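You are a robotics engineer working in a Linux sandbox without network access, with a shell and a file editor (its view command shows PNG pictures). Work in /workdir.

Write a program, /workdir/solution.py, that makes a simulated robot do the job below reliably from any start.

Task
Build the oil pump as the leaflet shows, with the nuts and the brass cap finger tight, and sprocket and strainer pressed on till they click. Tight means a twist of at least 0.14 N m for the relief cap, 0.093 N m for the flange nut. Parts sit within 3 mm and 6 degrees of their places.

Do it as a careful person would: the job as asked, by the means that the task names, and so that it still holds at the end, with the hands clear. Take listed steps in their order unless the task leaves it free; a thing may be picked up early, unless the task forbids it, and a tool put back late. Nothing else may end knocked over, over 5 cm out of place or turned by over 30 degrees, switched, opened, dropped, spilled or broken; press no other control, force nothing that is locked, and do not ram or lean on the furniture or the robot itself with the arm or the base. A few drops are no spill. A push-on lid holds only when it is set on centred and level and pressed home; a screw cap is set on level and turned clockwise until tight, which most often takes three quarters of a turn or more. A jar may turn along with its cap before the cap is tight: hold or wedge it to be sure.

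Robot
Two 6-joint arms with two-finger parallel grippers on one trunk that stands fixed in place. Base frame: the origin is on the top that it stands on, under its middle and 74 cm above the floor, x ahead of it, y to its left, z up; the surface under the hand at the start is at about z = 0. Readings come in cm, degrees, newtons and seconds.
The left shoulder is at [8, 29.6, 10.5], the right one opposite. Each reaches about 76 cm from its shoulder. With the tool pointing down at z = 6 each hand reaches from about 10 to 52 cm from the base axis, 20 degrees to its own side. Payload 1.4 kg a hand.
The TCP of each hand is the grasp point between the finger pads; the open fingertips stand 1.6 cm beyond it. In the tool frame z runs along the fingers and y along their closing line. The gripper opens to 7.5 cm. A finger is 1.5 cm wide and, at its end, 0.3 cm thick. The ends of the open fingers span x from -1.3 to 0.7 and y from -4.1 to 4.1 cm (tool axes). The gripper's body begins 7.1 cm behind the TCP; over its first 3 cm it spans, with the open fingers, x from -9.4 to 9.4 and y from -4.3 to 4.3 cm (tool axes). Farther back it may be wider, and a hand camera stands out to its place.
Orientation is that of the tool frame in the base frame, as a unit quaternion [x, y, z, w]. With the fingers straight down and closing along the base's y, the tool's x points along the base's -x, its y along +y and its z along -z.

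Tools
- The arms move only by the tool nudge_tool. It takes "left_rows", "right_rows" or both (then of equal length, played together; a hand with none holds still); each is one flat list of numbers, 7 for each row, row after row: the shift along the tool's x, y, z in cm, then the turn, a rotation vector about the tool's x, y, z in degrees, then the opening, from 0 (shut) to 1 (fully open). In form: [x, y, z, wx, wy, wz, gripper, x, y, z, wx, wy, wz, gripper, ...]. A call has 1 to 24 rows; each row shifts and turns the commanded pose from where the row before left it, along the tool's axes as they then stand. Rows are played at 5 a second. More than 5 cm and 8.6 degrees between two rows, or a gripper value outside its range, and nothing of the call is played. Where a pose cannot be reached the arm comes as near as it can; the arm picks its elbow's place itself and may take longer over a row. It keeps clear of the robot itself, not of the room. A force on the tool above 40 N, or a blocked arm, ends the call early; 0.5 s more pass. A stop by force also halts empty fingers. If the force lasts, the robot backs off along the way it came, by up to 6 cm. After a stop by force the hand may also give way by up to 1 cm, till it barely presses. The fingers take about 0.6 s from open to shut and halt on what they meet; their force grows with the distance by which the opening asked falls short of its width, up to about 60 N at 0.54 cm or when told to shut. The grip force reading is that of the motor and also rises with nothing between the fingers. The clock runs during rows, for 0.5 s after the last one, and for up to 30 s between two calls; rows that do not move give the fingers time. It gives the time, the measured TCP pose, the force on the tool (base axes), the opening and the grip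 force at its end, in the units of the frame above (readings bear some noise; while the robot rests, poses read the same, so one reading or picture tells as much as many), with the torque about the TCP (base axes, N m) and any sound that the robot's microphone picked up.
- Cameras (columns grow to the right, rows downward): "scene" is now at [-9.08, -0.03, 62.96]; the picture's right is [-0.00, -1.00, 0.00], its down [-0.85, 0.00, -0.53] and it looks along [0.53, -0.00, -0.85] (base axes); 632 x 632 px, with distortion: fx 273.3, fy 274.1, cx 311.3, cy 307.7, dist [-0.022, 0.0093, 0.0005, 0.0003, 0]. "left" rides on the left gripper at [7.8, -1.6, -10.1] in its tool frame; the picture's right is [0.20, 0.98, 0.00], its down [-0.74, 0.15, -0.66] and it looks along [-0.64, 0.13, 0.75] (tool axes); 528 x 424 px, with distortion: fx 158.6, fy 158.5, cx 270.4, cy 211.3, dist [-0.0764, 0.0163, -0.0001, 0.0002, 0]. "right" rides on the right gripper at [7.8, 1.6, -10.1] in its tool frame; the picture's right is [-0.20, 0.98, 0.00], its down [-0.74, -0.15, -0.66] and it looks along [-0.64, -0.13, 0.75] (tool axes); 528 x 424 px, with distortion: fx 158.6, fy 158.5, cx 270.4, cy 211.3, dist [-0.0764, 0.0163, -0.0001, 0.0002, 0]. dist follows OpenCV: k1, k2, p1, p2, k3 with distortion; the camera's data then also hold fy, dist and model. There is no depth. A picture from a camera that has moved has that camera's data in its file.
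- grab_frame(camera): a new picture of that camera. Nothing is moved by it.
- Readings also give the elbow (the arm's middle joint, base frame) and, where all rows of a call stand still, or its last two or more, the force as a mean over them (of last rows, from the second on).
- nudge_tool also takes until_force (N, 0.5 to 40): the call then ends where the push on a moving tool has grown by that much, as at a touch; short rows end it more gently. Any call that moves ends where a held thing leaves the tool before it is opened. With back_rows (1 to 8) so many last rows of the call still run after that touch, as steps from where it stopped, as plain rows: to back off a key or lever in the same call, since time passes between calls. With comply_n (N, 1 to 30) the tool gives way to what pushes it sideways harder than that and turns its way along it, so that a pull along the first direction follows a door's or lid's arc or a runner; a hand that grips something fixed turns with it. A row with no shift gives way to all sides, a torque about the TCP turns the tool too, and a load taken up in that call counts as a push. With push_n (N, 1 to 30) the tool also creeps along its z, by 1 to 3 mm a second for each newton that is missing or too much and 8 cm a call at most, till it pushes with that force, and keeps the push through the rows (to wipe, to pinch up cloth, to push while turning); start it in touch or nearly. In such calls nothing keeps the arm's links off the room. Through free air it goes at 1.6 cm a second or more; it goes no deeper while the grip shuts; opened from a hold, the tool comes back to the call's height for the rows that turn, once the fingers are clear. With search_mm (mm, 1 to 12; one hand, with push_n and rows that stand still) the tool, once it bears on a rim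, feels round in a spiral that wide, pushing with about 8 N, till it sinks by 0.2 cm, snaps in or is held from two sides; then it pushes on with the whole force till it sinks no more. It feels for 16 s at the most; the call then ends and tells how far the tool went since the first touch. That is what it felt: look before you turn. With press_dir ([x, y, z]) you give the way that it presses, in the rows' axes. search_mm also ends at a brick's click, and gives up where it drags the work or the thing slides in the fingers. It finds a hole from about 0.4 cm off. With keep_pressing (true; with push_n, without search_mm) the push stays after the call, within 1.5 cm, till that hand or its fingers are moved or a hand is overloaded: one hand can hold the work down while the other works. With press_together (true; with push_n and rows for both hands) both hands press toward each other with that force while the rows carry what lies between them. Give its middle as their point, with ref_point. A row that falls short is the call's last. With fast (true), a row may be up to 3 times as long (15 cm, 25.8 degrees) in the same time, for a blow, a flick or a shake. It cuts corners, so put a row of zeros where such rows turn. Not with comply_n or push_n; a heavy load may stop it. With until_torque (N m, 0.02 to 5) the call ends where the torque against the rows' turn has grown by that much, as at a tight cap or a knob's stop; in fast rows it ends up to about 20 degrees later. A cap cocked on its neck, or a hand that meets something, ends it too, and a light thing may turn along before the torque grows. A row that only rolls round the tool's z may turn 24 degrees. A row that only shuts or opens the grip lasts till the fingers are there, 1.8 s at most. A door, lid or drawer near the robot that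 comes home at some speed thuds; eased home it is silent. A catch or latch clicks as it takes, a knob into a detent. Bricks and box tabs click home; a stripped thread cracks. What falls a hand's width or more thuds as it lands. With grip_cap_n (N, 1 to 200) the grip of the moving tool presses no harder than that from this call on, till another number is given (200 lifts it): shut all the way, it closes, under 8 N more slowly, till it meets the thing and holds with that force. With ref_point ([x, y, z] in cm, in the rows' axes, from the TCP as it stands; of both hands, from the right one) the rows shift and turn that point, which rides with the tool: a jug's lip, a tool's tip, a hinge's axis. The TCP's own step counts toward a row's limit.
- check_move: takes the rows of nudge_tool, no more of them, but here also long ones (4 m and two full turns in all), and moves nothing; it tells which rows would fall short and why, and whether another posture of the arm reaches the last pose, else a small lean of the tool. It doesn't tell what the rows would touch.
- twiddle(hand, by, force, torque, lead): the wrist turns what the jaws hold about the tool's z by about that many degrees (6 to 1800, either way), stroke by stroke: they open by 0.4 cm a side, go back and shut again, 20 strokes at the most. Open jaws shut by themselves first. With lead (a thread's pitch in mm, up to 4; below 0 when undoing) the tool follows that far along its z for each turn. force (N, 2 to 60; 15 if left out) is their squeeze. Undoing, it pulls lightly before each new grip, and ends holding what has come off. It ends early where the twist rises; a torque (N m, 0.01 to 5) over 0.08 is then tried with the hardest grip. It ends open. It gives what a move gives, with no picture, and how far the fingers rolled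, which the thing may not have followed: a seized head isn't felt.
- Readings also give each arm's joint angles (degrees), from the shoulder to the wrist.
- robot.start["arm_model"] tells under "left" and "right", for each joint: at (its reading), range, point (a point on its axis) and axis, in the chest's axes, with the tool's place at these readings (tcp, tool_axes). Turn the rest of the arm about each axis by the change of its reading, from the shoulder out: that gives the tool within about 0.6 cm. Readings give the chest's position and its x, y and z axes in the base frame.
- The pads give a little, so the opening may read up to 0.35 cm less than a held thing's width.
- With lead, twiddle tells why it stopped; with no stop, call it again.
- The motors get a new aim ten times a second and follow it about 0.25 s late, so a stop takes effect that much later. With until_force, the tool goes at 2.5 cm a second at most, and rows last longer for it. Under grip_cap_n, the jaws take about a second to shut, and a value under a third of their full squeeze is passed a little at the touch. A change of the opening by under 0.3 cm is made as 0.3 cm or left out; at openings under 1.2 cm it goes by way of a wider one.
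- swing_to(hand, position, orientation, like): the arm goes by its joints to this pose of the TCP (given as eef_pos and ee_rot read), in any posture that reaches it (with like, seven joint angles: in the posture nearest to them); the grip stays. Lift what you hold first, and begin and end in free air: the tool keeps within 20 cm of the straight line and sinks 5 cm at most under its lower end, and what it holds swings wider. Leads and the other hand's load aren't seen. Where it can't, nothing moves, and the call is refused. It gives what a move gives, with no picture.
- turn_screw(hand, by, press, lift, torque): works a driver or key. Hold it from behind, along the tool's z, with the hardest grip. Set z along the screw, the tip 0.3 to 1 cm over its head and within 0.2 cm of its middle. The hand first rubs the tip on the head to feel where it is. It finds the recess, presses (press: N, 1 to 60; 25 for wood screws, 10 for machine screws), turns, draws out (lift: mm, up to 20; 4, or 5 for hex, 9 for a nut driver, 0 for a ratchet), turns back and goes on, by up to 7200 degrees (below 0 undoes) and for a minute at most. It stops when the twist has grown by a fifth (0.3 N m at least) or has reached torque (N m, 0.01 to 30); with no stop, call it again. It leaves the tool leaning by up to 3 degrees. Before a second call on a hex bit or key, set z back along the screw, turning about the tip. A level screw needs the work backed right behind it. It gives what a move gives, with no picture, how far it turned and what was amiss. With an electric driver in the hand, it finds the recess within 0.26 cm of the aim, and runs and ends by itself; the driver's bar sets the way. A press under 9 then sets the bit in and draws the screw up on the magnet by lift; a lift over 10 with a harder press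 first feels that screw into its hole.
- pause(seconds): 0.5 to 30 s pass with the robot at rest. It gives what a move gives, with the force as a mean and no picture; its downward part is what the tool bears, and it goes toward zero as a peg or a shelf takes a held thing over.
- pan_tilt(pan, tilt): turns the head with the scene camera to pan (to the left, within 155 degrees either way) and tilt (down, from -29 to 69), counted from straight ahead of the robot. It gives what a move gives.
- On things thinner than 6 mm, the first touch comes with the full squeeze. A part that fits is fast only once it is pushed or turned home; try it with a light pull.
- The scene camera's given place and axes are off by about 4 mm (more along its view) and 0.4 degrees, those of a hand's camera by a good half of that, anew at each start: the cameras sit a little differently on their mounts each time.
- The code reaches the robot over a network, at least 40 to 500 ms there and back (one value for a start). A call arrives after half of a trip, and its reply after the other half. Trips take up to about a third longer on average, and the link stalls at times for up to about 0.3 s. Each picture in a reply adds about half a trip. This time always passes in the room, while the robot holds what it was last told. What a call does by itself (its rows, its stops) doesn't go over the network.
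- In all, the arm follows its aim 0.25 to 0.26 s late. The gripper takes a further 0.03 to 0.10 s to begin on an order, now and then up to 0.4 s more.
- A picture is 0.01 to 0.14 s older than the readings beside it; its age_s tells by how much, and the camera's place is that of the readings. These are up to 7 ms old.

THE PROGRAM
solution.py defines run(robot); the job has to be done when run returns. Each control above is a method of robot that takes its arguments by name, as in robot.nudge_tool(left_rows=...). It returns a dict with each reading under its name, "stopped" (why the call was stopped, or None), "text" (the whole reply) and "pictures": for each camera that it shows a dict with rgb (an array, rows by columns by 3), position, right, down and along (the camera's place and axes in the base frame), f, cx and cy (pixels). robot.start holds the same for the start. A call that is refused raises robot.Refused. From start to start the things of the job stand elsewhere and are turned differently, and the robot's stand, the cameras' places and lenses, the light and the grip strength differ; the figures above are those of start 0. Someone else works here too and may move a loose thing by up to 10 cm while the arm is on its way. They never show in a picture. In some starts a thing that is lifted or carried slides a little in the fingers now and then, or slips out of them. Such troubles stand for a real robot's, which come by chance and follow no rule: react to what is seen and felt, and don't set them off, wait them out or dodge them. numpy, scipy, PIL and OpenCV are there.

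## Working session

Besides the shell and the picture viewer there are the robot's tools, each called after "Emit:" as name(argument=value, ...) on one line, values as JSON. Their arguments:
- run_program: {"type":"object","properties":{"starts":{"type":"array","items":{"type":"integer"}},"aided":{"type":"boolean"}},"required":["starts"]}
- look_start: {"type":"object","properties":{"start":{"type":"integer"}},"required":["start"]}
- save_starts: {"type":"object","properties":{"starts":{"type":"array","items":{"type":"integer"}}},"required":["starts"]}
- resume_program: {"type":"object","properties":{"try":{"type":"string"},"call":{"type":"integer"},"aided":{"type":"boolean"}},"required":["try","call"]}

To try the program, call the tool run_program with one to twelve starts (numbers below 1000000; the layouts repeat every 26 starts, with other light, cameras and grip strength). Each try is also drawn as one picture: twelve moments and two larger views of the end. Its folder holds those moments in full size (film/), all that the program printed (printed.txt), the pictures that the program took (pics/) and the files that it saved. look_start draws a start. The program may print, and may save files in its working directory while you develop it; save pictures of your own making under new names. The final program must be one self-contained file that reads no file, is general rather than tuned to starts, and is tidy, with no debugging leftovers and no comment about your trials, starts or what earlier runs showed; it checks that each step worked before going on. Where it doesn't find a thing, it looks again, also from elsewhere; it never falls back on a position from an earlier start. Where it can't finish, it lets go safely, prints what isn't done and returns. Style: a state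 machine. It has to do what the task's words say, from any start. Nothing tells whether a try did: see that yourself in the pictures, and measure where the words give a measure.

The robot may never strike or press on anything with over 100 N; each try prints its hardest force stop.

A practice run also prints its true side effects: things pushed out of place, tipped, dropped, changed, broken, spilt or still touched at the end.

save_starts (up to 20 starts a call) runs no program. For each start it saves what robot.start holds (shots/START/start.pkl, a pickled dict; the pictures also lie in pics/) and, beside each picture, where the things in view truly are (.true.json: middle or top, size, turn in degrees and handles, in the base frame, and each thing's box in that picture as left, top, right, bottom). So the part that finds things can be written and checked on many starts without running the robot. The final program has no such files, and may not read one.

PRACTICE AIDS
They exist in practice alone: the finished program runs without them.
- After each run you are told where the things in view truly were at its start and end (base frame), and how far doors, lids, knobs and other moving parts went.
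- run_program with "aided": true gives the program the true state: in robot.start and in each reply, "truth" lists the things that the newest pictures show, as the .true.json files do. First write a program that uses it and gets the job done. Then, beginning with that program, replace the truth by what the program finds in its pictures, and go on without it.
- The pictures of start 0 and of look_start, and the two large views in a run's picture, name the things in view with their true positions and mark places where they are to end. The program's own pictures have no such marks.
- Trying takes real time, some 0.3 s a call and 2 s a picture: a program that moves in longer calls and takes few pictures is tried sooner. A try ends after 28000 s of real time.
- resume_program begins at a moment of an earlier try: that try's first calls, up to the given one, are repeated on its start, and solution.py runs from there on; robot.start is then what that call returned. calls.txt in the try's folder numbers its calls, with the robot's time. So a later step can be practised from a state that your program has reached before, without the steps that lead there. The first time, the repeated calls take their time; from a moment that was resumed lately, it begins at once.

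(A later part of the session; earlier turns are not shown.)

```bash
cd /workdir && ls && ls src && cat mk.sh && grep -n "def screw" -A90 src/p91_hands.py
```

```text
bad
bak
dev
ed.py
lib.py
mk.sh
pics
runs
shots
solution.py
src
start0
tmp
tools.py
tr
explore_base.py
p1_geom.py
p2_solid.py
p30_models.py
p35_kinds.py
p4_view.py
p5_find.py
p6_arm.py
p7_bench.py
p8_plan.py
p90_lookout.py
p91_hands.py
p92_job.py
x_survey.py
#!/bin/bash
# mk.sh extra-files... : builds solution.py from src/p*.py plus dev files
cd /workdir
python3 - "$@" <<'P'
import sys,glob
s='\n\n\n'.join(open(f).read().strip('\n') for f in sorted(glob.glob('src/p[0-9]*.py'))+sys.argv[1:])+'\n'
open('solution.py','w').write(s); compile(s,'solution.py','exec'); print(s.count('\n'),'lines')
P
278:    def screw(self, step, thing, seat):
279-        """Runs a part down its thread, stroke by stroke, and tightens it. Gives the grasp that did it."""
280-        grasp, least, most = choose_turning(self.bench, thing, seat)
281-        arm, sweep = grasp.arm, min((most - least - 10) // 60 * 60, 180)
282-        first, last = (least + most + sweep) / 2, (least + most - sweep) / 2
283-
284-        def tool(heading, rise):
285-            return shift(0, 0, rise) @ seat @ turn_z(heading) @ grasp.tool
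286-
287-        def swing(start, end, rise, pace, **options):
288-            arm.move(*tool(np.linspace(start, end, int(abs(end - start) / pace) + 2)[1:], rise), **options)
289-
290-        def look():
291-            seen = straying(thing.pose, (self.see_seated(arm, thing) or thing).pose)
292-            thing.pose = thing.pose @ shift(0, 0, seen[2]) @ turn_z(seen[5] * (abs(seen[5]) > 10))
293-
294-        def on_flats():
295-            return first + 5 - (first + 5 - bearing((inverse(seat) @ thing.pose)[:3, 0])) % 60
296-
297-        arm.opening, slowly, misses = grasp.opening, False, 0
298-        self.bench.travel(arm, tool(on_flats(), TURNING_STAND_OFF))
299-        look()
300-        arm.move(tool(on_flats(), TURNING_STAND_OFF))
301-        for stroke in range(int(12 * 360 / sweep)):
302-            start, rise = on_flats(), max(thing.pose[2, 3] - step.home, 0.0)
303-            arm.move(tool(start, rise), pace=1)
304-            arm.settle(tool(start, rise), 0.12, 2)
305-            arm.set_opening(0, grip_cap_n=FULL_SQUEEZE if slowly else RUNNING_SQUEEZE)
306-            if not 0.85 * grasp.width < arm.width < 1.35 * grasp.width:
307-                misses += 1
308-                if misses > 2:
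309-                    raise Setback(f"the {step.kind.name} is not on its thread")
310-                arm.set_opening(grasp.opening)
311-                look()
312-                continue
313-            try:
314-                if slowly:
315-                    swing(start, last, rise - 0.1, 4, until_torque=step.torque)
316-                else:
317-                    swing(start, last, rise - 0.3, 22, fast=True, until_torque=RUNNING_TORQUE)
318-                slowly |= rise < step.pitch / 4
319-            except Tightened:
320-                if slowly:
321-                    thing.pose = shift(0, 0, rise) @ seat @ turn_z(straying(tool(0, 0), arm.pose)[5])
322-                    self.let_go(arm, thing, grasp.opening - 0.6)
323-                    return grasp
324-                slowly = True
325-            end = last + wrap(difference(tool(last, 0), arm.pose)[5] - 90) + 90
326-            thing.pose = shift(0, 0, rise - step.pitch * (start - end) / 360) @ seat @ turn_z(end)
327-            arm.opening = grasp.opening
328-            arm.move(tool(end, rise), tool(end, rise))
329-            swing(end, on_flats(), rise, 22, fast=True)
330-            if slowly or stroke % 2:
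331-                look()
332-        raise Setback(f"the {step.kind.name} does not get tight")
```

```bash
cd /workdir && cat src/p91_hands.py
```

```text
# ---------------------------------------------------------------------------
# Handling: taking, setting down, setting in, pressing and screwing
# ---------------------------------------------------------------------------

HOVER, EMPTY_GRIP = 0.3, 0.25
GUIDED_DEPTH, HEIGHT_TOLERANCE, ON_AXIS = 0.25, 0.22, 0.9
FEELING_FORCE, SLIDING_FORCE = 12.0, 4.0
RUNNING_SQUEEZE, RUNNING_TORQUE, FULL_SQUEEZE = 25, 0.15, 60
# Two rounds of tries to get a part in: shifted along the camera's view and across it (cm), and turned.
PECKS = (((0, 0, 0), (0, 0, 1), (0.17, 0, -1), (-0.17, 0, 2)),
         ((0, 0, 0), (0.34, 0, 0.5), (-0.34, 0, 0), (0, 0.15, 0), (0, -0.15, 0)))
PADS = shift(pad_point(0.25))
# How far a part may have moved between the pads: along the tool's axes (cm), and about its x and y (degrees).
HELD_FAST, SLID, SWUNG = (0.1, 0.03, 0.07, 0.3, 1), (0.3, 0.03, 0.3, 0.4, 2), (0.08, 0.03, 0.08, 0.4, 5)


class Fitter:
    def __init__(self, bench, lookout):
        self.bench, self.lookout = bench, lookout

    def find_again(self, arm, thing, view):
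        """Finds a part anew in a near view; gives the frame and the doubt with which it was looked for."""
        pivot = resting_pivot(*thing.shape)
        out_of_level = np.diag(arm.doubt_about(pivot)) * (0, 0, 1, 1, 1, 0)
        doubt = resting_doubt(thing.kind, thing.pose, 0.3, 3) + np.diag(out_of_level)
        found = best_fit(thing.solid, [thing.pose], view, doubt, pivot, self.bench.shapes(thing))
        if found.support < 0.6 * thing.support:
            raise Setback(f"the {thing.kind.name} is no longer where it was seen")
        thing.pose = found.pose
        return pivot, doubt

    def slide(self, thing, touch):
        """Slides a part over the bench under the tips of the shut fingers."""
        arm, way = touch.arm, (touch.target - thing.pose)[:3, 3]
        arm.opening = touch.opening
        self.bench.travel(arm, backed_off(thing.pose @ touch.tool))
        self.find_again(arm, thing, arm.look())
        arm.move(shift(0, 0, HOVER) @ thing.pose @ touch.tool, pace=1)
        arm.settle(shift(0, 0, HOVER) @ thing.pose @ touch.tool, 0.15, 3)
        with contextlib.suppress(FellShort):
            for _ in range(3):
                arm.bear_down(FINGERTIP, SLIDING_FORCE + min(self.bench.setbacks, 5))
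        arm.move(shift(way) @ arm.goal, pace=0.5)
        thing.pose = touch.target
        arm.relax()
        arm.move(LIFT @ arm.goal, pace=1)

    def take(self, thing, grasp):
        """Goes in to a part with two looks on the way, grips it and lifts it."""
        arm = grasp.arm
        arm.opening = grasp.opening
        self.bench.travel(arm, backed_off(thing.pose @ grasp.tool))
        far = arm.look()
        pivot, doubt = self.find_again(arm, thing, far)
        arm.move(backed_off(thing.pose @ grasp.tool, 1.2), pace=1.5)
        thing.pose = fit(*thing.shape, [far, arm.look()], doubt + covariance((0, 0, 0.12, 0, 0, 0)),
                         pivot, self.bench.shapes(thing), (3, 2, 1.5, 1.5)).pose
        self.grip(thing, grasp, unit(far.eye - thing.middle))
        self.bench.loose.remove(thing)
        arm.move(LIFT @ arm.goal, pace=1)

    def grip(self, thing, grasp, line_of_sight):
        """Shuts the hand on a part; where it meets a wider place lower down, the part is nearer than it seemed."""
        arm = grasp.arm
        for nearer in (0, 0.25, 0.25):
            if nearer:
                arm.set_opening(grasp.opening)
                thing.pose = shift(nearer * line_of_sight) @ thing.pose
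            arm.move(thing.pose @ grasp.tool, pace=1)
            arm.settle(thing.pose @ grasp.tool, 0.07, 3)
            arm.set_opening(0, grip_cap_n=thing.kind.squeeze)
            if arm.width - grasp.width < 0.15:
                break
        if not -0.32 < arm.width - grasp.width < 0.15:
            raise Setback(f"the grip on the {thing.kind.name} reads {arm.width} cm instead of {grasp.width} cm")
        slip = (inverse(arm.pose) @ thing.pose @ grasp.tool @ PADS - PADS)[:3, 3]
        thing.pose = shift(slip * (1, 0, 1)) @ inverse(grasp.tool)
        arm.load = thing

    def regrip(self, thing):
        """Takes hold again of a part that stands in its seat. Gives the grasp."""
        grasp = (choose_grasp(self.bench, thing, Errand(thing.pose[None], sure=True), self.bench.arms)
                 or choose_grasp(self.bench, thing, Errand(thing.pose[None]), self.bench.arms))
        if grasp is None:
            raise Setback(f"no hand has room to grip the {thing.kind.name} again")
        arm = grasp.arm
        arm.opening = grasp.opening
        self.bench.travel(arm, backed_off(thing.pose @ grasp.tool))
        self.lookout.look(arm)
        arm.settle(backed_off(thing.pose @ grasp.tool), 0.15, 2)
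        self.grip(thing, grasp, UP)
        self.bench.fixed.remove(thing)
        return grasp

    def fit_load(self, arm, view, pose, doubt=None):
        """The fit, in the tool frame, of the part in the hand: close to a pose there, or within a wider doubt of it."""
        if arm.width < EMPTY_GRIP:
            raise Setback(f"the {arm.load.kind.name} has slipped out")
        tool = view.pose @ inverse(arm.mount)
        solid, spin, others = arm.load.solid, 1.0 if arm.load.kind.period else 0.3, self.bench.shapes()
        if doubt:
            found = best_fit(solid, [tool @ pose], view, (*doubt, spin), tool @ PADS, others, 1500)
        else:
            found = fit(solid, tool @ pose, [view], (*HELD_FAST, spin), tool @ PADS, others, (3, 2, 1.5, 1.5))
        found.pose = inverse(tool) @ found.pose
        return found

    def look_at_load(self, arm, view):
        """Finds how the part sits in the fingers; tells whether the view leaves no doubt about that."""
        kept, slid = (self.fit_load(arm, view, arm.load.pose, doubt) for doubt in (None, SLID))
        gain = (slid.support - kept.support) * (min(kept.count, slid.count) > 40)
        arm.load.pose = slid.pose if gain > 0.08 and slid.support > 0.55 else kept.pose
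        return kept.count <= 40 or (gain < 0.05 and kept.support > 0.45)

    def find_load(self, arm):
        """Looks at the part in the hand and, where it may have slid or swung, again before another background."""
        pose, views = arm.load.pose, [self.lookout.look(arm)]
        if self.look_at_load(arm, views[0]):
            return
        arm.move(LIFT @ arm.goal @ shift(0, 1, 0), pace=1.5)
        views.append(self.lookout.look(arm))
        guesses_ = [(0.0, pose)] + [(0.04, self.fit_load(arm, view, pose, SLID).pose) for view in views]
        guesses_ += [(0.14, self.fit_load(arm, views[1], PADS @ turn_y(swing) @ inverse(PADS) @ pose, SWUNG).pose)
                     for swing in (-26, -12, 12, 26)]
        options = []
        for handicap, guess in guesses_:
            first, second = (self.fit_load(arm, view, guess) for view in views)
            if not handicap or second.count > 40:
                options.append((math.sqrt(first.support * second.support) - handicap, second.pose))
        arm.load.pose = max(options, key=lambda option: option[0])[1]

    def bring(self, arm, pose):
        """Brings the part in the hand to a pose nearby."""
        tool = pose @ inverse(arm.load.pose)
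        arm.move(tool, pace=1.5)
        arm.settle(tool, point=arm.load.pose[:3, 3])

    def lower(self, arm, pose, lag=0.9):
        """Lets the part in the hand down, straight through a pose, till the hand trails its goal by lag."""
        for _ in range(14):
            trailing = (arm.pose - arm.goal)[:3, 3]
            if trailing[2] > lag or (trailing[2] > 0 and length(trailing) > 1.2):
                return
            miss = pose[:3, 3] - arm.load_pose[:3, 3]
            in_the_air = trailing[2] < lag / 2 and length(trailing) < 0.8 and miss[2] < 0.1
            arm.move(shift(*miss[:2] * in_the_air / 2, -lag / 2) @ arm.goal)
        raise Setback(f"the {arm.load.kind.name} met nothing on its way down")

    def push(self, arm, step, limit):
        """Bears down on the part, harder whenever it does not give, up to a limit or till it clicks."""
        force = 5.0
        for _ in range(25):
            before = arm.pose[2, 3]
            arm.bear_down(arm.load.pose[:3, 3], force)
            force += 3 * (before - arm.pose[2, 3] < 0.2)
            if force > limit or (step.clicks and arm.heard_click):
                break
        arm.bear_down(arm.load.pose[:3, 3], 2)

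    def seen_foot(self, arm):
        """Where the part's foot is, going by a picture of it and the pump body, since the arm bends under load."""
        view, body = arm.look(), self.bench.body
        found = fit(BODY, body.pose, [view], (0.15, 0.15, 0.15, 0.6, 0.6, 0.6), shift(arm.pose[:3, 3]),
                    self.bench.shapes(body) + [(arm.load.solid, arm.load_pose)], (5, 4, 3, 2, 1.5, 1.5))
        if found.support > 0.45 and found.count > 40:
            view.pose = body.pose @ inverse(found.pose) @ view.pose
        self.look_at_load(arm, view)
        return (view.pose @ inverse(arm.mount) @ arm.load.pose)[:3, 3]

    def let_go(self, arm, thing, width):
        """Opens the hand as far as there is room, without leaving it wedged, and draws it back."""
        opening = free_opening(self.bench, arm, arm.pose, width, thing) or width + 0.6
        arm.load = None
        arm.set_opening(min(opening, width + 1.2))
        if arm.width < arm.opening - 0.4:
            arm.set_opening(arm.width - 0.12)
        self.draw_back(arm)

    def draw_back(self, arm, rise=STAND_OFF):
        """Takes the hand away along its fingers, or else upward, as far as the arm allows."""
        for share in (1, 0.6, 0.3):
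            for pose in (backed_off(arm.goal, rise * share), shift(0, 0, rise * share) @ arm.goal)[bool(arm.load):]:
                if ease(arm.joints_at(pose)) > 0:
                    with contextlib.suppress(FellShort):
                        return arm.move(pose, pace=1)

    def set_down(self, grasp):
        """Lays the part in the hand on the bench: as planned or, if it has slid too far for that, as it hangs."""
        arm, thing, pose = grasp.arm, grasp.arm.load, grasp.target
        joints = arm.joints_at(pose @ inverse(thing.pose))
        if not (ease(joints) > 2 and self.bench.clearance(arm, joints, grasp.width)[0] > -0.1):
            pose = thing.solid.on_bench(pose @ grasp.tool @ thing.pose)
        self.bench.travel(arm, shift(0, 0, 1.0) @ pose @ inverse(thing.pose))
        self.look_at_load(arm, arm.look())
        self.bring(arm, shift(0, 0, HOVER) @ pose)
        self.lower(arm, pose, 0.5)
        arm.relax()
        thing.pose = pose
        self.bench.loose.append(thing)
        self.let_go(arm, thing, arm.width)

    def let_down(self, arm):
        """The last resort: lets the part in the hand down right where it is, and opens the hand."""
        with contextlib.suppress(Setback):
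            if arm.width > EMPTY_GRIP:
                self.lower(arm, arm.load_pose)
        with contextlib.suppress(Setback):
            self.let_go(arm, arm.load, arm.width)

    def set_in(self, arm, step, seat):
        """Sets the part in the hand onto its seat."""
        def above(height):
            return shift(0, 0, height - step.home) @ seat

        self.bench.travel(arm, above(step.clear + 0.8) @ inverse(arm.load.pose))
        arm.heard_click, force = False, FEELING_FORCE
        for pecks in PECKS:
            if pecks is not PECKS[0]:
                self.bring(arm, above(step.clear + 0.8))
            self.find_load(arm)
            if step.clear > step.mouth:
                self.bring(arm, above(step.clear + HOVER))
            for along, across, spin in pecks:
                aside = apply(turn_z(bearing(arm.pose[:3, 1])), (across, along, 0))
                mouth = shift(aside) @ above(step.mouth) @ turn_z(spin * (8 if step.kind is SHORT else 0.5))
                foot = self.peck(arm, step, mouth, min(force, step.force))
                is_in = foot[2] < step.deep and length((foot - seat[:3, 3])[:2]) < ON_AXIS
                if is_in and (not step.pitch or self.start_thread(arm)):
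                    return
                force += 2
        raise Setback(f"the {step.kind.name} does not go in")

    def peck(self, arm, step, mouth, force):
        """Lowers the part through a pose and pushes: with a force, and once it is guided, harder. Gives its foot."""
        self.bring(arm, shift(0, 0, HOVER) @ mouth)
        self.look_at_load(arm, self.lookout.look(arm))
        arm.settle(shift(0, 0, HOVER) @ mouth @ inverse(arm.load.pose), point=arm.load.pose[:3, 3])
        self.lower(arm, mouth)
        foot = self.seen_foot(arm)
        for guided in (False, True):
            if foot[2] > step.rest + HEIGHT_TOLERANCE / 2 and (foot[2] < step.mouth - GUIDED_DEPTH) == guided:
                self.push(arm, step, step.force if guided else force)
                foot = self.seen_foot(arm)
        return foot

    def start_thread(self, arm):
        """Gives the part in the hand its first turn under a light push; tells whether it then stands a light pull."""
        arm.bear_down(arm.load.pose[:3, 3], 6)
        foot = arm.load_pose[:3, 3]
        arm.move(*(turn_about(foot, -angle * UP) @ arm.goal for angle in np.linspace(0, FIRST_TURN, 12)))
        arm.relax()
        low = arm.pose
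        arm.move(shift(0, 0, 1.4) @ low, pace=0.5)
        held = arm.pose[2, 3] - low[2, 3] < 0.7
        if held:
            arm.move(low, pace=0.5)
        return held

    def see_seated(self, arm, thing, *other_poses):
        """The fit of a part on its seat, seen from where the hand is, or None if it does not show."""
        doubt = (0.05, 0.05, 0.25, 0.5, 0.5, min(thing.kind.period / 5, 3 if thing.kind is LID else 15) + 0.01)
        view, others = self.lookout.look(arm), self.bench.shapes(thing)
        found = best_fit(thing.solid, [thing.pose, *other_poses], view, doubt, others=others, tries=1500)
        return found if found.support > 0.42 and found.count > 25 else None

    def look_over(self, arm, thing, seat):
        """The lowest fit of a part on its seat, seen from other sides too unless it shows at home; or None."""
        fits, eyes = [], []
        while arm:
            found = self.see_seated(arm, thing, shift(0, 0, seat[2, 3] - thing.pose[2, 3]) @ thing.pose)
            if found and found.pose[2, 3] > seat[2, 3] - 0.3:
                fits.append(found)
            eyes.append(apply(arm.pose, arm.mount[:3, 3]))
            enough = len(eyes) > 3 or any(found.pose[2, 3] < seat[2, 3] + HEIGHT_TOLERANCE for found in fits)
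            arm = None if enough else self.lookout.face(thing.middle, self.bench.arms, eyes)
        return min(fits, key=lambda found: found.pose[2, 3], default=None)

    def screw(self, step, thing, seat):
        """Runs a part down its thread, stroke by stroke, and tightens it. Gives the grasp that did it."""
        grasp, least, most = choose_turning(self.bench, thing, seat)
        arm, sweep = grasp.arm, min((most - least - 10) // 60 * 60, 180)
        first, last = (least + most + sweep) / 2, (least + most - sweep) / 2

        def tool(heading, rise):
            return shift(0, 0, rise) @ seat @ turn_z(heading) @ grasp.tool

        def swing(start, end, rise, pace, **options):
            arm.move(*tool(np.linspace(start, end, int(abs(end - start) / pace) + 2)[1:], rise), **options)

        def look():
            seen = straying(thing.pose, (self.see_seated(arm, thing) or thing).pose)
            thing.pose = thing.pose @ shift(0, 0, seen[2]) @ turn_z(seen[5] * (abs(seen[5]) > 10))

        def on_flats():
            return first + 5 - (first + 5 - bearing((inverse(seat) @ thing.pose)[:3, 0])) % 60

        arm.opening, slowly, misses = grasp.opening, False, 0
        self.bench.travel(arm, tool(on_flats(), TURNING_STAND_OFF))
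        look()
        arm.move(tool(on_flats(), TURNING_STAND_OFF))
        for stroke in range(int(12 * 360 / sweep)):
            start, rise = on_flats(), max(thing.pose[2, 3] - step.home, 0.0)
            arm.move(tool(start, rise), pace=1)
            arm.settle(tool(start, rise), 0.12, 2)
            arm.set_opening(0, grip_cap_n=FULL_SQUEEZE if slowly else RUNNING_SQUEEZE)
            if not 0.85 * grasp.width < arm.width < 1.35 * grasp.width:
                misses += 1
                if misses > 2:
                    raise Setback(f"the {step.kind.name} is not on its thread")
                arm.set_opening(grasp.opening)
                look()
                continue
            try:
                if slowly:
                    swing(start, last, rise - 0.1, 4, until_torque=step.torque)
                else:
                    swing(start, last, rise - 0.3, 22, fast=True, until_torque=RUNNING_TORQUE)
                slowly |= rise < step.pitch / 4
            except Tightened:
                if slowly:
                    thing.pose = shift(0, 0, rise) @ seat @ turn_z(straying(tool(0, 0), arm.pose)[5])
                    self.let_go(arm, thing, grasp.opening - 0.6)
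                    return grasp
                slowly = True
            end = last + wrap(difference(tool(last, 0), arm.pose)[5] - 90) + 90
            thing.pose = shift(0, 0, rise - step.pitch * (start - end) / 360) @ seat @ turn_z(end)
            arm.opening = grasp.opening
            arm.move(tool(end, rise), tool(end, rise))
            swing(end, on_flats(), rise, 22, fast=True)
            if slowly or stroke % 2:
                look()
        raise Setback(f"the {step.kind.name} does not get tight")
```

```bash
cd /workdir && cat src/p92_job.py; cat dev/strokes.py; ls runs | tail -30
```

```text
# ---------------------------------------------------------------------------
# The state machine
# ---------------------------------------------------------------------------

SETBACKS_ALLOWED, GRASPS_TRIED = 12, 8


class State(Enum):
    GET_READY = auto()
    SEARCH = auto()
    INSPECT = auto()
    SLIDE = auto()
    TAKE = auto()
    SET_DOWN = auto()
    SET_IN = auto()
    PRESS = auto()
    LET_GO = auto()
    SCREW = auto()
    CHECK = auto()
    REGRIP = auto()
    RECOVER = auto()
    FINISH = auto()
    DONE = auto()


class Job:
    """Each state has a method of its name that does its work and gives the next state."""

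    def __init__(self, robot):
        readings = dict(robot.start)
        self.robot = robot
        self.bench = Bench([Arm(robot, readings, name) for name in SIDE])
        self.lookout = Lookout(robot, self.bench)
        self.fitter = Fitter(self.bench, self.lookout)
        self.to_do = list(STEPS)
        self.thing = self.grasp = self.taken_from = self.seat = None
        self.proven = self.felt_for = False

    def run(self):
        state = State.GET_READY
        while state is not State.DONE and self.bench.setbacks < 2 * SETBACKS_ALLOWED:
            try:
                state = getattr(self, state.name.lower())()
            except Exception as trouble:
                print(f"Setback in {state.name}: {trouble}")
                self.bench.setbacks += 1
                state = State.RECOVER
        for arm in self.bench.arms:
            if arm.load:
                self.fitter.let_down(arm)
        print("Not done: " + ", ".join(step.kind.name for step in self.to_do) if self.to_do else "The pump is built.")

    @property
    def step(self):
        return self.to_do[0]

    @property
    def arm(self):
        return self.grasp.arm

    def seats(self):
        """The poses in which the step's part may end."""
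        body, headings = self.bench.body.pose, np.array(ALL_ROUND)
        if self.step.kind is LID:
            headings = np.zeros(1)
        elif self.step.kind is SHORT:
            mate = next(thing for thing in self.bench.fixed if thing.kind is LONG)
            headings = np.arange(SHORT.period / 2, 360, SHORT.period) - bearing((inverse(body) @ mate.pose)[:3, 0])
        return body @ shift(*self.step.place, self.step.home) @ turn_z(headings)

    def kinds_to_do(self):
        return [step.kind for step in self.to_do]

    def planners(self, things):
        """Yields things, each with a way to choose a grasp for some arms: to its seat, or to a better place."""
        for sure, choose, thing in itertools.product((True, False), (choose_grasp, choose_relay), things):
            if not (sure and choose is choose_relay and self.bench.setbacks > SETBACKS_ALLOWED / 2):
                yield thing, partial(choose, self.bench, thing, Errand(self.seats(), self.step.stations, sure))
        for thing in things:
            yield thing, partial(choose_slide, self.bench, thing)

    def plan(self, things, arms):
        """The first plan that works out for any of the things that is of the step's kind."""
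        things = [thing for thing in things if thing.kind is self.step.kind]
        for arm in arms:
            arm.shunned = []
        for thing, choose in self.planners(things):
            for grasp in itertools.islice(iter(partial(choose, arms), None), GRASPS_TRIED):
                grasp.arm.opening = grasp.opening
                if self.bench.has_way(grasp.arm, thing.pose @ grasp.tool):
                    return thing, grasp
                grasp.arm.shunned.append(grasp.arm.joints_at(thing.pose @ grasp.tool))
        return None, None

    def is_in_seat(self):
        """Whether the part in the hand is deep in its seat or, if it has just slipped out, may have dropped in."""
        foot = self.arm.load_pose[:3, 3]
        height = self.step.deep if self.arm.width > EMPTY_GRIP else self.step.clear + 2 * HOVER
        return foot[2] < height and length((foot - self.seats()[0, :3, 3])[:2]) < ON_AXIS

    def get_ready(self):
        for arm in self.bench.arms:
            heading = turn_z(arm.joints[0] * arm.side)
            over_bench = shift(*arm_root(arm.side)[:2], 13) @ heading @ shift(17, 0, 0) @ turn_y(5) @ POINTING_DOWN
            arm.follow([joints_for(arm.side, over_bench)])
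            arm.renew_aim()
            arm.find_camera()
            arm.follow([np.r_[arm.aim[0], DRAWN_IN[1:]], PARKED])
        self.lookout.find_fixtures()
        for arm in self.bench.arms:
            self.lookout.walk_round_body(arm)
        return State.SEARCH

    def search(self):
        if self.lookout.in_doubt([self.step.kind]):
            self.lookout.search(self.kinds_to_do())
        if self.lookout.missing([self.step.kind]):
            self.bench.setbacks += SETBACKS_ALLOWED // 3
            raise Setback(f"the {self.step.kind.name} is not to be found")
        return State.INSPECT

    def inspect(self):
        things = sorted((thing for thing in self.bench.loose if thing.kind is self.step.kind),
                        key=lambda thing: -thing.support)
        first = self.bench.setbacks // 3 % len(things)
        things = things[first:] + things[:first]
        arms = self.lookout.keenest(things[0].middle, self.bench.arms) if self.bench.setbacks % 2 else self.bench.arms
        thing, grasp = self.plan(things, arms)
        arm, parts = self.lookout.inspect((thing or things[0]).middle, [grasp.arm] if grasp else self.bench.arms,
                                          self.kinds_to_do())
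        self.thing, self.grasp = self.plan(parts, [arm] if arm else [])
        if self.grasp is None or (grasp and grasp.width and not self.grasp.width):
            raise Setback(f"there is no {self.step.kind.name} to be gripped where it was seen")
        return State.TAKE if self.grasp.width else State.SLIDE

    def slide(self):
        self.fitter.slide(self.thing, self.grasp)
        self.bench.setbacks += 1
        return State.SEARCH

    def take(self):
        self.taken_from = self.thing.pose
        self.fitter.take(self.thing, self.grasp)
        for_seat = length(self.grasp.target[:3, 3] - self.seats()[0, :3, 3]) < 0.1
        return State.SET_IN if for_seat else State.SET_DOWN

    def set_down(self):
        self.fitter.set_down(self.grasp)
        self.bench.setbacks += 1
        return State.SEARCH if self.bench.setbacks <= SETBACKS_ALLOWED else State.FINISH

    def set_in(self):
        self.seat, self.proven, self.felt_for = self.grasp.target, False, False
        self.fitter.set_in(self.arm, self.step, self.seat)
        return State.PRESS if self.step.clicks and not self.arm.heard_click else State.LET_GO

    def press(self):
        self.fitter.push(self.arm, self.step, self.step.force)
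        return State.LET_GO

    def let_go(self):
        self.proven |= self.step.clicks and self.arm.heard_click
        self.arm.relax()
        left = straying(self.seat, self.arm.load_pose)
        self.thing.pose = self.seat @ shift(0, 0, max(left[2], 0)) @ turn_z(left[5])
        self.bench.fixed.append(self.thing)
        self.fitter.let_go(self.arm, self.thing, self.grasp.width)
        return State.SCREW if self.step.pitch else State.CHECK

    def screw(self):
        self.felt_for = True
        self.grasp = self.fitter.screw(self.step, self.thing, self.seat)
        self.proven = True
        return State.CHECK

    def check(self):
        """A step is done when its part is down on its seat and has clicked, is tight, or else is seen or felt there."""
        step, found = self.step, self.fitter.look_over(self.arm, self.thing, self.seat)
        if self.felt_for and not self.proven and not (found and found.support > PLAIN_SUPPORT):
            self.lookout.search(self.kinds_to_do())
            if step.kind not in self.lookout.missing(self.kinds_to_do()):
                self.bench.fixed.remove(self.thing)
                raise Setback(f"the {step.kind.name} has come off its seat")
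        if found:
            seen = straying(self.seat, found.pose)
            self.thing.pose = self.seat @ shift(0, 0, max(seen[2], 0)) @ turn_z(seen[5])
            self.proven |= not (step.pitch or step.clicks)
        if self.thing.pose[2, 3] > step.home + HEIGHT_TOLERANCE or not self.proven:
            self.bench.setbacks += 2
            if self.bench.setbacks > SETBACKS_ALLOWED:
                return State.FINISH
            return State.SCREW if step.pitch else State.REGRIP
        self.thing.pose[2, 3] = step.home
        self.to_do.pop(0)
        self.thing, self.bench.setbacks = None, 0
        return State.SEARCH if self.to_do else State.FINISH

    def regrip(self):
        self.felt_for = True
        self.grasp = self.fitter.regrip(self.thing)
        self.proven |= not self.step.clicks
        self.arm.heard_click = False
        return State.PRESS

    def recover(self):
        if self.bench.body is None:
            return State.GET_READY if self.bench.setbacks < 3 else State.DONE
        for arm in self.bench.arms:
            if arm.load and self.is_in_seat():
                return State.LET_GO
            if not arm.is_parked:
                arm.relax()
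                if arm.load is None or arm.width < EMPTY_GRIP:
                    arm.load = None
                    arm.set_opening(arm.width + 1.0)
                self.fitter.draw_back(arm)
            if arm.load:
                self.grasp.target = choose_place(self.bench, self.grasp, self.taken_from)
                return State.SET_DOWN
        if not self.to_do or self.bench.setbacks > SETBACKS_ALLOWED:
            return State.FINISH
        return State.CHECK if self.thing in self.bench.fixed else State.SEARCH

    def finish(self):
        self.bench.park()
        return State.DONE


def run(robot):
    Job(robot).run()
import sys,glob,re
for d in sorted(sum([glob.glob(f'/workdir/runs/{a}_start*') for a in sys.argv[1:]],[])):
    out=[];cur=None
    for l in open(d+'/trace.txt'):
        if '== SCREW' in l: cur=['C' if 'cap' in l else 'N']; out.append(cur); w0=9
        elif '== ' in l: cur=None
        elif cur and 'stroke' in l:
            m=re.search(r'stroke (\w+) (stop)? ?(-?\d+) w ([\d.]+) ([\d.]+)',l); a,b=float(m[4]),float(m[5]); w0=min(w0,a)
            c=m[1][0]; c=c.upper() if m[2] else c
            cur.append(c+('0' if b<.5 else '~' if b>w0+.06 else ''))
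    print(d.split('/')[-1].replace('_start','/'),' '.join(re.sub(r'f{3,}(?![~0])',lambda m:f'{len(m[0])}',''.join(c)) for c in out))
035_start1006
035_start1007
035_start1008
035_start1009
035_start1010
035_start1011
036_start1012
036_start1013
036_start1014
036_start1015
036_start1016
036_start1017
036_start1018
036_start1019
036_start1020
036_start1021
036_start1022
036_start1023
037_start1013
037_start157
037_start160
037_start163
037_start166
037_start169
038_start158
038_start169
038_start171
038_start174
038_start178
038_start180
```

```bash
cd /workdir && cat src/p6_arm.py; cat dev/trace.py
```

```text
# ---------------------------------------------------------------------------
# An arm. Its readings come from its motors, so it learns how far the hand lies
# off them from the pictures that its camera takes of the pump body.
# ---------------------------------------------------------------------------

class Setback(Exception):
    """A step did not work out."""


class NoWay(Setback):
    """An arm cannot get to where it should go."""


class FellShort(Setback):
    """The robot ended a move early, to keep clear of itself."""


class Tightened(Setback):
    """A turning hand was stopped by the twist that it met."""


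ROW_SHIFT, ROW_TURN, ROWS_IN_CALL = 4.0, 8.0, 24
HAND_MIDDLE = (-4.4, 0.0, -11.0)
SAG = np.array([0, 0.011, 0, 0.038, 0.06, 0])
SLACK = np.array([0.12, 0, 0, 0, 0.03, 0.065])
DRAG = np.array([0.1, 0.25, 0.15, 0.12, 0.12, 0.1])
JOINT_STIFFNESS = np.radians([80, 80, 80, 10, 10, 10])
# The errors: of the six joints' zeros, of the root's place and tilt, and of the hand in the present posture.
ZEROS, ROOT, POSTURE = slice(0, 6), slice(6, 11), slice(11, 17)
ERROR_MEAN = np.r_[np.zeros(6), 0, 0, -0.35, 0, -0.8, np.zeros(6)]
ERROR_SPREAD = np.r_[1.2, 0.6, 0.9, 2.0, 1.8, 2.6, 1.0, 0.6, 0.2, 0.25, 0.3, 0.05, 0.05, 0.05, 0.2, 0.2, 0.2]


class Arm:
    def __init__(self, robot, readings, name):
        self.robot, self.readings, self.name, self.side = robot, readings, name, SIDE[name]
        self.mount = camera_mount(self.side)
        self.errors, self.doubt = ERROR_MEAN.copy(), covariance(ERROR_SPREAD)
        self.slack, self.drag = np.zeros(6), np.zeros(6)
        self.aim, self.parking = self.joints, PARKED
        self.opening = FULL_OPENING
        self.load = None
        self.heard_click = False
        self.barred, self.shunned = [], []

    @property
    def joints(self):
        tool = shift(self.readings[self.name + "_eef_pos"])
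        tool[:3, :3] = Rotation.from_quat(self.readings[self.name + "_ee_rot"]).as_matrix()
        solved = joints_for(self.side, tool)
        read = np.delete(self.readings[self.name + "_joint angles"], 2)
        return solved if np.abs(solved - read).max() < 3 else read

    @property
    def width(self):
        return self.readings[self.name + "_grip_width"]

    @property
    def pose(self):
        return self.pose_at(self.joints + self.slack)

    @property
    def goal(self):
        return self.pose_at(self.aim + self.slack)

    @property
    def load_pose(self):
        return self.pose @ self.load.pose

    @property
    def is_parked(self):
        return length(self.aim - self.parking) < 1

    def _frames(self, errors):
        root = errors[ROOT]
        return (shift(root[:3]) @ turn_about(arm_root(self.side), (*root[3:], 0)),
                shift(errors[POSTURE][:3]) @ turn(errors[POSTURE][3:]))

    def _sag(self, joints):
        return -SAG * joint_motions(self.side, joints, HAND_MIDDLE)[..., 2]

    def pose_at(self, joints, errors=None):
        """Where the tool truly is at these motor angles."""
        errors = self.errors if errors is None else errors
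        root, hand = self._frames(errors)
        return root @ link_frames(self.side, joints + errors[ZEROS] + self._sag(joints))[6] @ hand

    def joints_at(self, pose):
        """The motor angles that truly bring the tool to a pose, or to each of many."""
        root, hand = self._frames(self.errors)
        joints = joints_for(self.side, inverse(root) @ pose @ inverse(hand)) - self.errors[ZEROS]
        return joints - self._sag(joints)

    def balls_at(self, joints, opening, load=None):
        carried = np.zeros((0, 4)) if load is None else load.balls()
        centres, radii = arm_balls(self.side, joints + self.errors[ZEROS] + self._sag(joints), opening, carried)
        return apply(self._frames(self.errors)[0], centres), radii

    def _path(self, waypoints, pace=ROW_SHIFT, swing=ROW_TURN):
        """The motor angles, from the aim on, that lead through waypoints by at most pace cm and swing degrees a row."""
        path = [self.aim]
        for waypoint in np.clip(waypoints, JOINT_LEAST, JOINT_MOST):
            if np.isnan(waypoint).any():
                raise Setback(f"the {self.name} arm is too short")
            steps = self._rows(np.linspace(path[-1], waypoint, 9))
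            size = np.linalg.norm([steps[:, :3] / pace, steps[:, 3:6] / swing], axis=-1).max()
            path.extend(np.linspace(path[-1], waypoint, int(8 * size) + 2)[1:])

    def _rows(self, path):
        poses = link_frames(self.side, path)[6]
        steps = inverse(poses[:-1]) @ poses[1:]
        return np.c_[steps[:, :3, 3], turn_of(steps), np.full(len(steps), self.opening / FULL_OPENING)]

    def _bar(self, path, text):
        """Notes any posture of a path that the robot bars to keep clear of itself. Gives its row and shortfall."""
        short = re.search(r"row (\d+):[^)]*short by ([\d.]+) cm", text)
        if short:
            self.barred.append((path[int(short[1])], self.width))
        return short and (int(short[1]), float(short[2]))

    def is_allowed(self, waypoints, further=()):
        """Whether the robot would let the arm go through waypoints, and then to further postures nearby."""
        if self.load is None and abs(self.width - self.opening) > 0.4:
            self.set_opening(self.opening)
        path = self._path(waypoints)
        some = np.unique(np.linspace(0, len(path) - 1, ROWS_IN_CALL - len(further)).round().astype(int))
        path = np.vstack([path[some], *further])
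        with contextlib.suppress(self.robot.Refused):
            reply = self.robot.check_move(**{self.name + "_rows": self._rows(path).ravel().tolist()})
            return not self._bar(path, reply["text"])
        return True

    def follow(self, waypoints, pace=ROW_SHIFT, **options):
        """Moves through motor angles, by at most pace cm a row."""
        path = self._path(waypoints, pace, ROW_TURN * (3 if "fast" in options else 1))
        for first in range(0, len(path) - 1, ROWS_IN_CALL):
            self._play(path[first:first + ROWS_IN_CALL + 1], options)

    def _play(self, path, options):
        rows, before = self._rows(path), self.joints
        reply = self.robot.nudge_tool(**{self.name + "_rows": rows.ravel().tolist()}, **options)
        self.readings.update(reply)
        after = self.joints
        passed = np.where(np.abs(path[1:] - path[-1]) > 0.6, path[1:], after)
        for change in np.diff(np.vstack([before, passed, after]), axis=0):
            self.slack = np.clip(self.slack - change, -SLACK, SLACK)
        for change in np.diff(path, axis=0):
            self.drag = np.clip(self.drag + change, -DRAG, DRAG)
        self._forget_posture(np.abs(after - before).sum())
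        self.heard_click |= any(sound in str(reply.get("heard")) for sound in ("snap", "click"))
        self.aim = path[-1]
        if reply["stopped"] or "out of reach" in reply["text"]:
            self.aim = after
            if reply["stopped"]:
                raise (Tightened if "torque grew" in reply["stopped"] else Setback)(reply["stopped"])
            short = self._bar(path, reply["text"])
            if short:
                row, shortfall = short
                share = min(shortfall / (length(rows[row - 1, :3]) + 0.01), 1)
                self.aim = path[row] + share * (path[row - 1] - path[row])
            raise FellShort(f"a move of the {self.name} arm fell short")

    def renew_aim(self):
        """Gives the motors a known aim; rows only change it, and their errors add up."""
        tool = link_frames(self.side, self.aim)[6]
        with contextlib.suppress(self.robot.Refused):
            self.readings.update(self.robot.swing_to(
                hand=self.name, position=tool[:3, 3].tolist(), like=list(self.readings[self.name + "_joint angles"]),
                orientation=Rotation.from_matrix(tool[:3, :3]).as_quat().tolist()))

    def _forget_posture(self, travel):
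        kept = np.ones(len(self.errors))
        kept[POSTURE] = math.exp(-0.1 - travel / 60)
        self.errors = self.errors * kept
        self.doubt = self.doubt * np.outer(kept, kept) + covariance(ERROR_SPREAD * np.sqrt(1 - kept ** 2))

    def move(self, *poses, pace=ROW_SHIFT, **options):
        """Moves the tool's goal through poses along straight lines."""
        line = [self.goal]
        for pose in poses:
            start, step = line[-1], difference(line[-1], pose)
            number = int(max(length(step[:3]) / pace, length(step[3:]) / (3 * ROW_TURN)) * 1.03) + 1
            line += [moved(start, step * (k + 1) / number) for k in range(number)]
        self.follow(self.joints_at(np.array(line[1:])) - self.slack, pace, **options)

    def settle(self, pose, within=0.05, tries=5, point=(0, 0, 0)):
        """Corrects for the joints' friction till a point of the tool is where the pose puts it."""
        for _ in range(tries):
            miss = apply(pose, point) - apply(self.pose, point)
            if length(miss * (1, 1, 0.5)) < within and length(difference(self.pose, pose)[3:]) < 1.0:
                return
            wanted = self.joints_at(pose)
            needed = wanted - self.joints - self.slack
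            wanted += np.where(np.abs(needed) > 0.04, np.sign(needed) * (SLACK + DRAG), self.drag - self.slack)
            self.follow([wanted + 0.85 * np.clip(self.aim - self.joints - self.drag, -2, 2)])

    def bear_down(self, point, force):
        """Aims the motors so that a point of the tool, which rests on something, presses straight down."""
        joints = self.joints
        torques = -force * joint_motions(self.side, joints, point)[:, 2] / 100
        self.follow([joints + torques / JOINT_STIFFNESS], 0.6)

    def relax(self):
        with contextlib.suppress(FellShort):
            self.follow([self.joints])

    def set_opening(self, opening, **options):
        self.opening = float(np.clip(opening, 0, FULL_OPENING))
        self.follow([self.aim], **options)

    def _picture(self):
        view = View(self.robot.grab_frame(camera=self.name)["pictures"][self.name])
        view.pose = self.mount
        view.usable[int(view.centre[1] + 0.3 * view.focal[1]):] = 0
        return view

    def look(self):
        """A picture from the hand's camera, with the hand's own parts left out."""
        view = self._picture()
        for layer, _ in fingers(round(self.width, 1)).layers:
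            corners = np.vstack(layer.rings())
            if layer.low == FINGER[0][0]:
                corners = np.r_[corners, corners - (0, 0, 1.7)]
            cv2.fillConvexPoly(view.usable, cv2.convexHull(np.round(view.project(corners)).astype(np.int32)), 0)
        view.usable = cv2.erode(view.usable, np.ones((3, 3), np.uint8))
        view.pose = self.pose @ self.mount
        return view

    def find_camera(self):
        """Finds how the camera sits on the hand from pictures of the fingers."""
        views, shapes = [], []
        for opening in (FULL_OPENING, 1.2, 3.4):
            self.set_opening(opening)
            views.append(self._picture())
            shapes.append(fingers(round(self.width, 2)))
        found = fit(shapes, np.eye(4), views, (0.17, 0.17, 0.17, 0.12, 0.12, 0.12), shift(views[0].eye),
                    reaches=(6, 5, 3, 2, 1.5, 1.5))
        if found.support > 0.4:
            self.mount = inverse(found.pose) @ self.mount

    def _slopes(self, frame):
        """How a thing would seem to stray, along and about a frame's axes, with each of the errors."""
        joints, tool = self.joints + self.slack, self.pose
        nudged = [self.pose_at(joints, self.errors + 0.01 * nudge) for nudge in np.eye(len(self.errors))]
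        return np.column_stack([straying(frame, tool @ inverse(pose) @ frame) for pose in nudged]) / 0.01

    def doubt_about(self, frame):
        """The covariance with which a thing in a frame may seem to stray, for all that the arm knows."""
        slopes = self._slopes(frame)
        return slopes @ self.doubt @ slopes.T

    def take_bearings(self, view, body, others=()):
        """Learns from where the pump body shows in a fresh view, and corrects the view's pose."""
        tool, slopes = self.pose, self._slopes(body)
        doubt = slopes @ self.doubt @ slopes.T
        found = fit(BODY, body, [view], doubt, body, others)
        if found.support < 0.62 or np.trace(doubt[:3, :3]) > 0.1:
            found = max(found, best_fit(BODY, [body], view, doubt, body, others), key=lambda one: one.support)
        if found.support < 0.5 or found.count < 80:
            return False
        gain = self.doubt @ slopes.T @ np.linalg.inv(doubt)
        self.errors = self.errors + gain @ straying(body, found.pose)
        self.doubt = self.doubt - gain @ (doubt - found.doubt) @ gain.T
        self.errors += gain @ (straying(body, found.pose) - straying(body, tool @ inverse(self.pose) @ body))
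        view.pose = self.pose @ self.mount
        return True
import pickle as _pickle, time as _time, traceback as _tb
np.set_printoptions(suppress=True, linewidth=200)
_TR = open('trace.txt', 'w')
def _f(x):
    if isinstance(x, (np.ndarray, float, np.floating)): return np.round(np.asarray(x, float), 2).tolist()
    return x
def P(*a): print(f'[{len(REC.log)-1} {REC.t:.0f}]', *map(_f, a), flush=True, file=_TR)
class Recorder:
    def __init__(s, robot):
        s.r = robot; s.start = robot.start; s.Refused = robot.Refused; s.log = []; s.t = 0; s.truth = []; globals()['REC'] = s; s.keep('start', {}, robot.start)
    def keep(s, name, kw, o):
        pics = {c: {k: v for k, v in p.items() if k != 'rgb'} for c, p in (o.get('pictures') or {}).items()}
        s.log.append((name, kw, {k: v for k, v in o.items() if k != 'pictures'}, pics))
        s.t = o.get('t', s.t)
        if 'truth' in o: s.truth = o['truth']
        if o.get('heard'): P('HEARD', o['heard'])
        if o.get('stopped') and 'torque grew' not in o['stopped']: P('STOP', o['stopped'][:110])
        for k in o:
            if 'out of reach' in k: P('SHORT', k[:5], o[k], o[k.split()[0]+'_joint angles'])
        return o
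    def __getattr__(s, name):
        def call(**kw):
            try: o = getattr(s.r, name)(**kw)
            except s.Refused as e:
                s.log.append((name, kw, {'refused': str(e)}, {})); P('REFUSED', name, str(e)[:150]); raise
            return s.keep(name, kw, o)
        return call
def _wrap(cls, name, after=None, before=None):
    old = getattr(cls, name)
    def new(*a, **k):
        pre = before(*a, **k) if before else None
        r = old(*a, **k)
        if after: after(r, pre, *a, **k)
        return r
    setattr(cls, name, new)
def _tru(kind, near):
    ts = [t for t in REC.truth if t['name'] == kind.name]
    if not ts: return ''
    t = min(ts, key=lambda t: length(np.subtract(t['centre'], near))); return ('T', t['centre'], t['yaw'], t['tilt'])
def _state(name):
    old = getattr(Job, name)
    def new(j):
        P('==', name.upper(), j.step.kind.name if j.to_do else '')
        try: r = old(j)
        except Exception as e:
            P('!! SETBACK', type(e).__name__, str(e)[:150], [f'{x.name}:{x.lineno}' for x in _tb.extract_tb(e.__traceback__) if x.name != 'new'][1:]); raise
        if name == 'inspect':
            g = j.grasp; P('  grasp', g.arm.name, 'lean', float(180-tilt_of(g.tool)), 'w', g.width, g.opening, 'merit', g.merit, 'q', g.arm.joints_at(j.thing.pose @ g.tool).round(), g.arm.joints_at(g.target @ g.tool).round(), 'to', g.target[:3, 3])
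        if name == 'get_ready': P('  body', j.bench.body.pose[:2, 3], bearing(j.bench.body.pose[:3, 0]), [a.errors[:11].round(1).tolist() for a in j.bench.arms])
        return r
    setattr(Job, name, new)
for _s in State:
    if _s is not State.DONE: _state(_s.name.lower())
_FITS = []
_fit0 = fit
def fit(*a, **k):
    r = _fit0(*a, **k); _FITS.append(round(r.support, 2)); return r
def _F(arm): return np.r_[arm.readings[arm.name+'_contact_force'], arm.readings[arm.name+'_ft_torque'][2]]
_mark = lambda *a, **k: len(_FITS)
_wrap(Lookout, 'inspect', lambda r, _, s, p, arms, k: P('  inspect', p[:2].round(), r[0] and r[0].name, [(t.kind.name, _f(t.middle), round(float(tilt_of(t.pose))), round(t.support, 2)) for t in r[1]]))
_wrap(Arm, 'take_bearings', lambda r, pre, a, *x: (not r or length(difference(pre[0], a.pose)[:3]) > .15) and P('   bearings', r, _FITS[pre[1]:], difference(pre[0], a.pose)), lambda a, *x: (a.pose, _mark()))
_wrap(Fitter, 'take', lambda r, pre, s, t, g: P('  took', _FITS[pre:], g.arm.width, 'slip', (t.pose @ g.tool)[:3, 3]), _mark)
_wrap(Fitter, 'look_at_load', lambda r, pre, s, a, v: P('   inhand', _FITS[pre[1]:], a.width, straying(shift(pad_point(.25)), a.load.pose @ inverse(pre[0]) @ shift(pad_point(.25)))), lambda s, a, v: (a.load.pose, _mark()))
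_wrap(Fitter, 'lower', lambda r, pre, s, a, p, *x: P('   lowered', pre, '->', difference(p, a.load_pose), _F(a)), lambda s, a, p, *x: difference(p, a.load_pose)[:3])
_wrap(Fitter, 'find_load', lambda r, pre, s, a: len(_FITS)-pre[1]>12 and P('   TWOVIEW', _FITS[-14:], straying(PADS, a.load.pose @ inverse(pre[0]) @ PADS), apply(a.load_pose, a.load.solid.middle), _tru(a.load.kind, a.pose[:3, 3])), lambda s, a: (a.load.pose, _mark()))
_wrap(Arm, 'is_allowed', lambda r, _, a, *x: r or P('   BARRED', a.name, a.barred[-1][0].round(), a.width, REC.log[-1][2]['text'][20:130]))
_wrap(Fitter, 'seen_foot', lambda r, _, s, a: P('   height', r[2], length((r-JOB.seat[:3, 3])[:2]), a.load_pose[2, 3], _tru(a.load.kind, a.pose[:3, 3])))
_wrap(Arm, 'bear_down', lambda r, _, a, p, F: P('    bear', F, a.load_pose[2, 3] if a.load else a.pose[2, 3], _F(a)))
_wrap(Fitter, 'see_seated', lambda r, pre, s, a, t, *x: P('   seated', _FITS[pre:][-4:], r and (r.count, _f(r.pose[2, 3]), _f(straying(t.pose, r.pose))), _tru(t.kind, t.middle)), _mark)
_wrap(Fitter, 'start_thread', lambda r, pre, s, a: P('   thread', r, [(l[2][a.name+'_eef_pos'][2], l[2][a.name+'_contact_force'][2]) for l in REC.log[pre:]]), lambda *a: len(REC.log))
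_wrap(Fitter, 'slide', lambda r, pre, s, t, g: P('   slid', pre, t.middle, _tru(t.kind, t.middle)), lambda s, t, g: t.middle)
_mv0 = Arm.move
def _mv(a, *p, **k):
    if 'until_torque' not in k: return _mv0(a, *p, **k)
    w, f0, T, st = a.width, _F(a)[3], a.pose, 'STOP'
    try: _mv0(a, *p, **k); st = ''
    finally: P('   stroke', 'fast' if 'fast' in k else 'slow', st.lower(), round(difference(T, a.pose)[5]), 'w', w, a.width, 'tq', f0, _F(a), difference(a.goal, a.pose)[:3])
Arm.move = _mv
LOOKS = []
def _sn(solid): return next(k for k, v in globals().items() if v is solid)
def _note(v, _, a):
    b = JOB.bench; fr = [f.name for f in _tb.extract_stack() if f.name not in ('new', '_note', 'look')][-2:]
    LOOKS.append(dict(call=len(REC.log)-1, pic=sum(bool(l[3]) for l in REC.log)-1, arm=a.name, width=a.width, mount=a.mount, pose=v.pose, by=fr, todo=len(JOB.to_do), joints=a.joints,
        fixed=[(_sn(t.solid), t.pose) for t in b.fixed+b.feet], loose=[(_sn(t.solid), t.pose) for t in b.loose], load=a.load and (_sn(a.load.solid), a.load.pose)))
_wrap(Arm, 'look', _note)
_wrap(Arm, 'take_bearings', lambda r, _, a, v, *x: LOOKS[-1].update(pose=v.pose, bearings=r))
def run(robot):
    robot = Recorder(robot); t0 = _time.time()
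    try:
        globals()['JOB'] = Job(robot); JOB.run()
    except Exception: P(_tb.format_exc()); raise
    finally:
        _pickle.dump(robot.log, open('log.pkl', 'wb')); _pickle.dump(LOOKS, open('looks.pkl', 'wb')); P('END', _time.time()-t0, _time.process_time())
```

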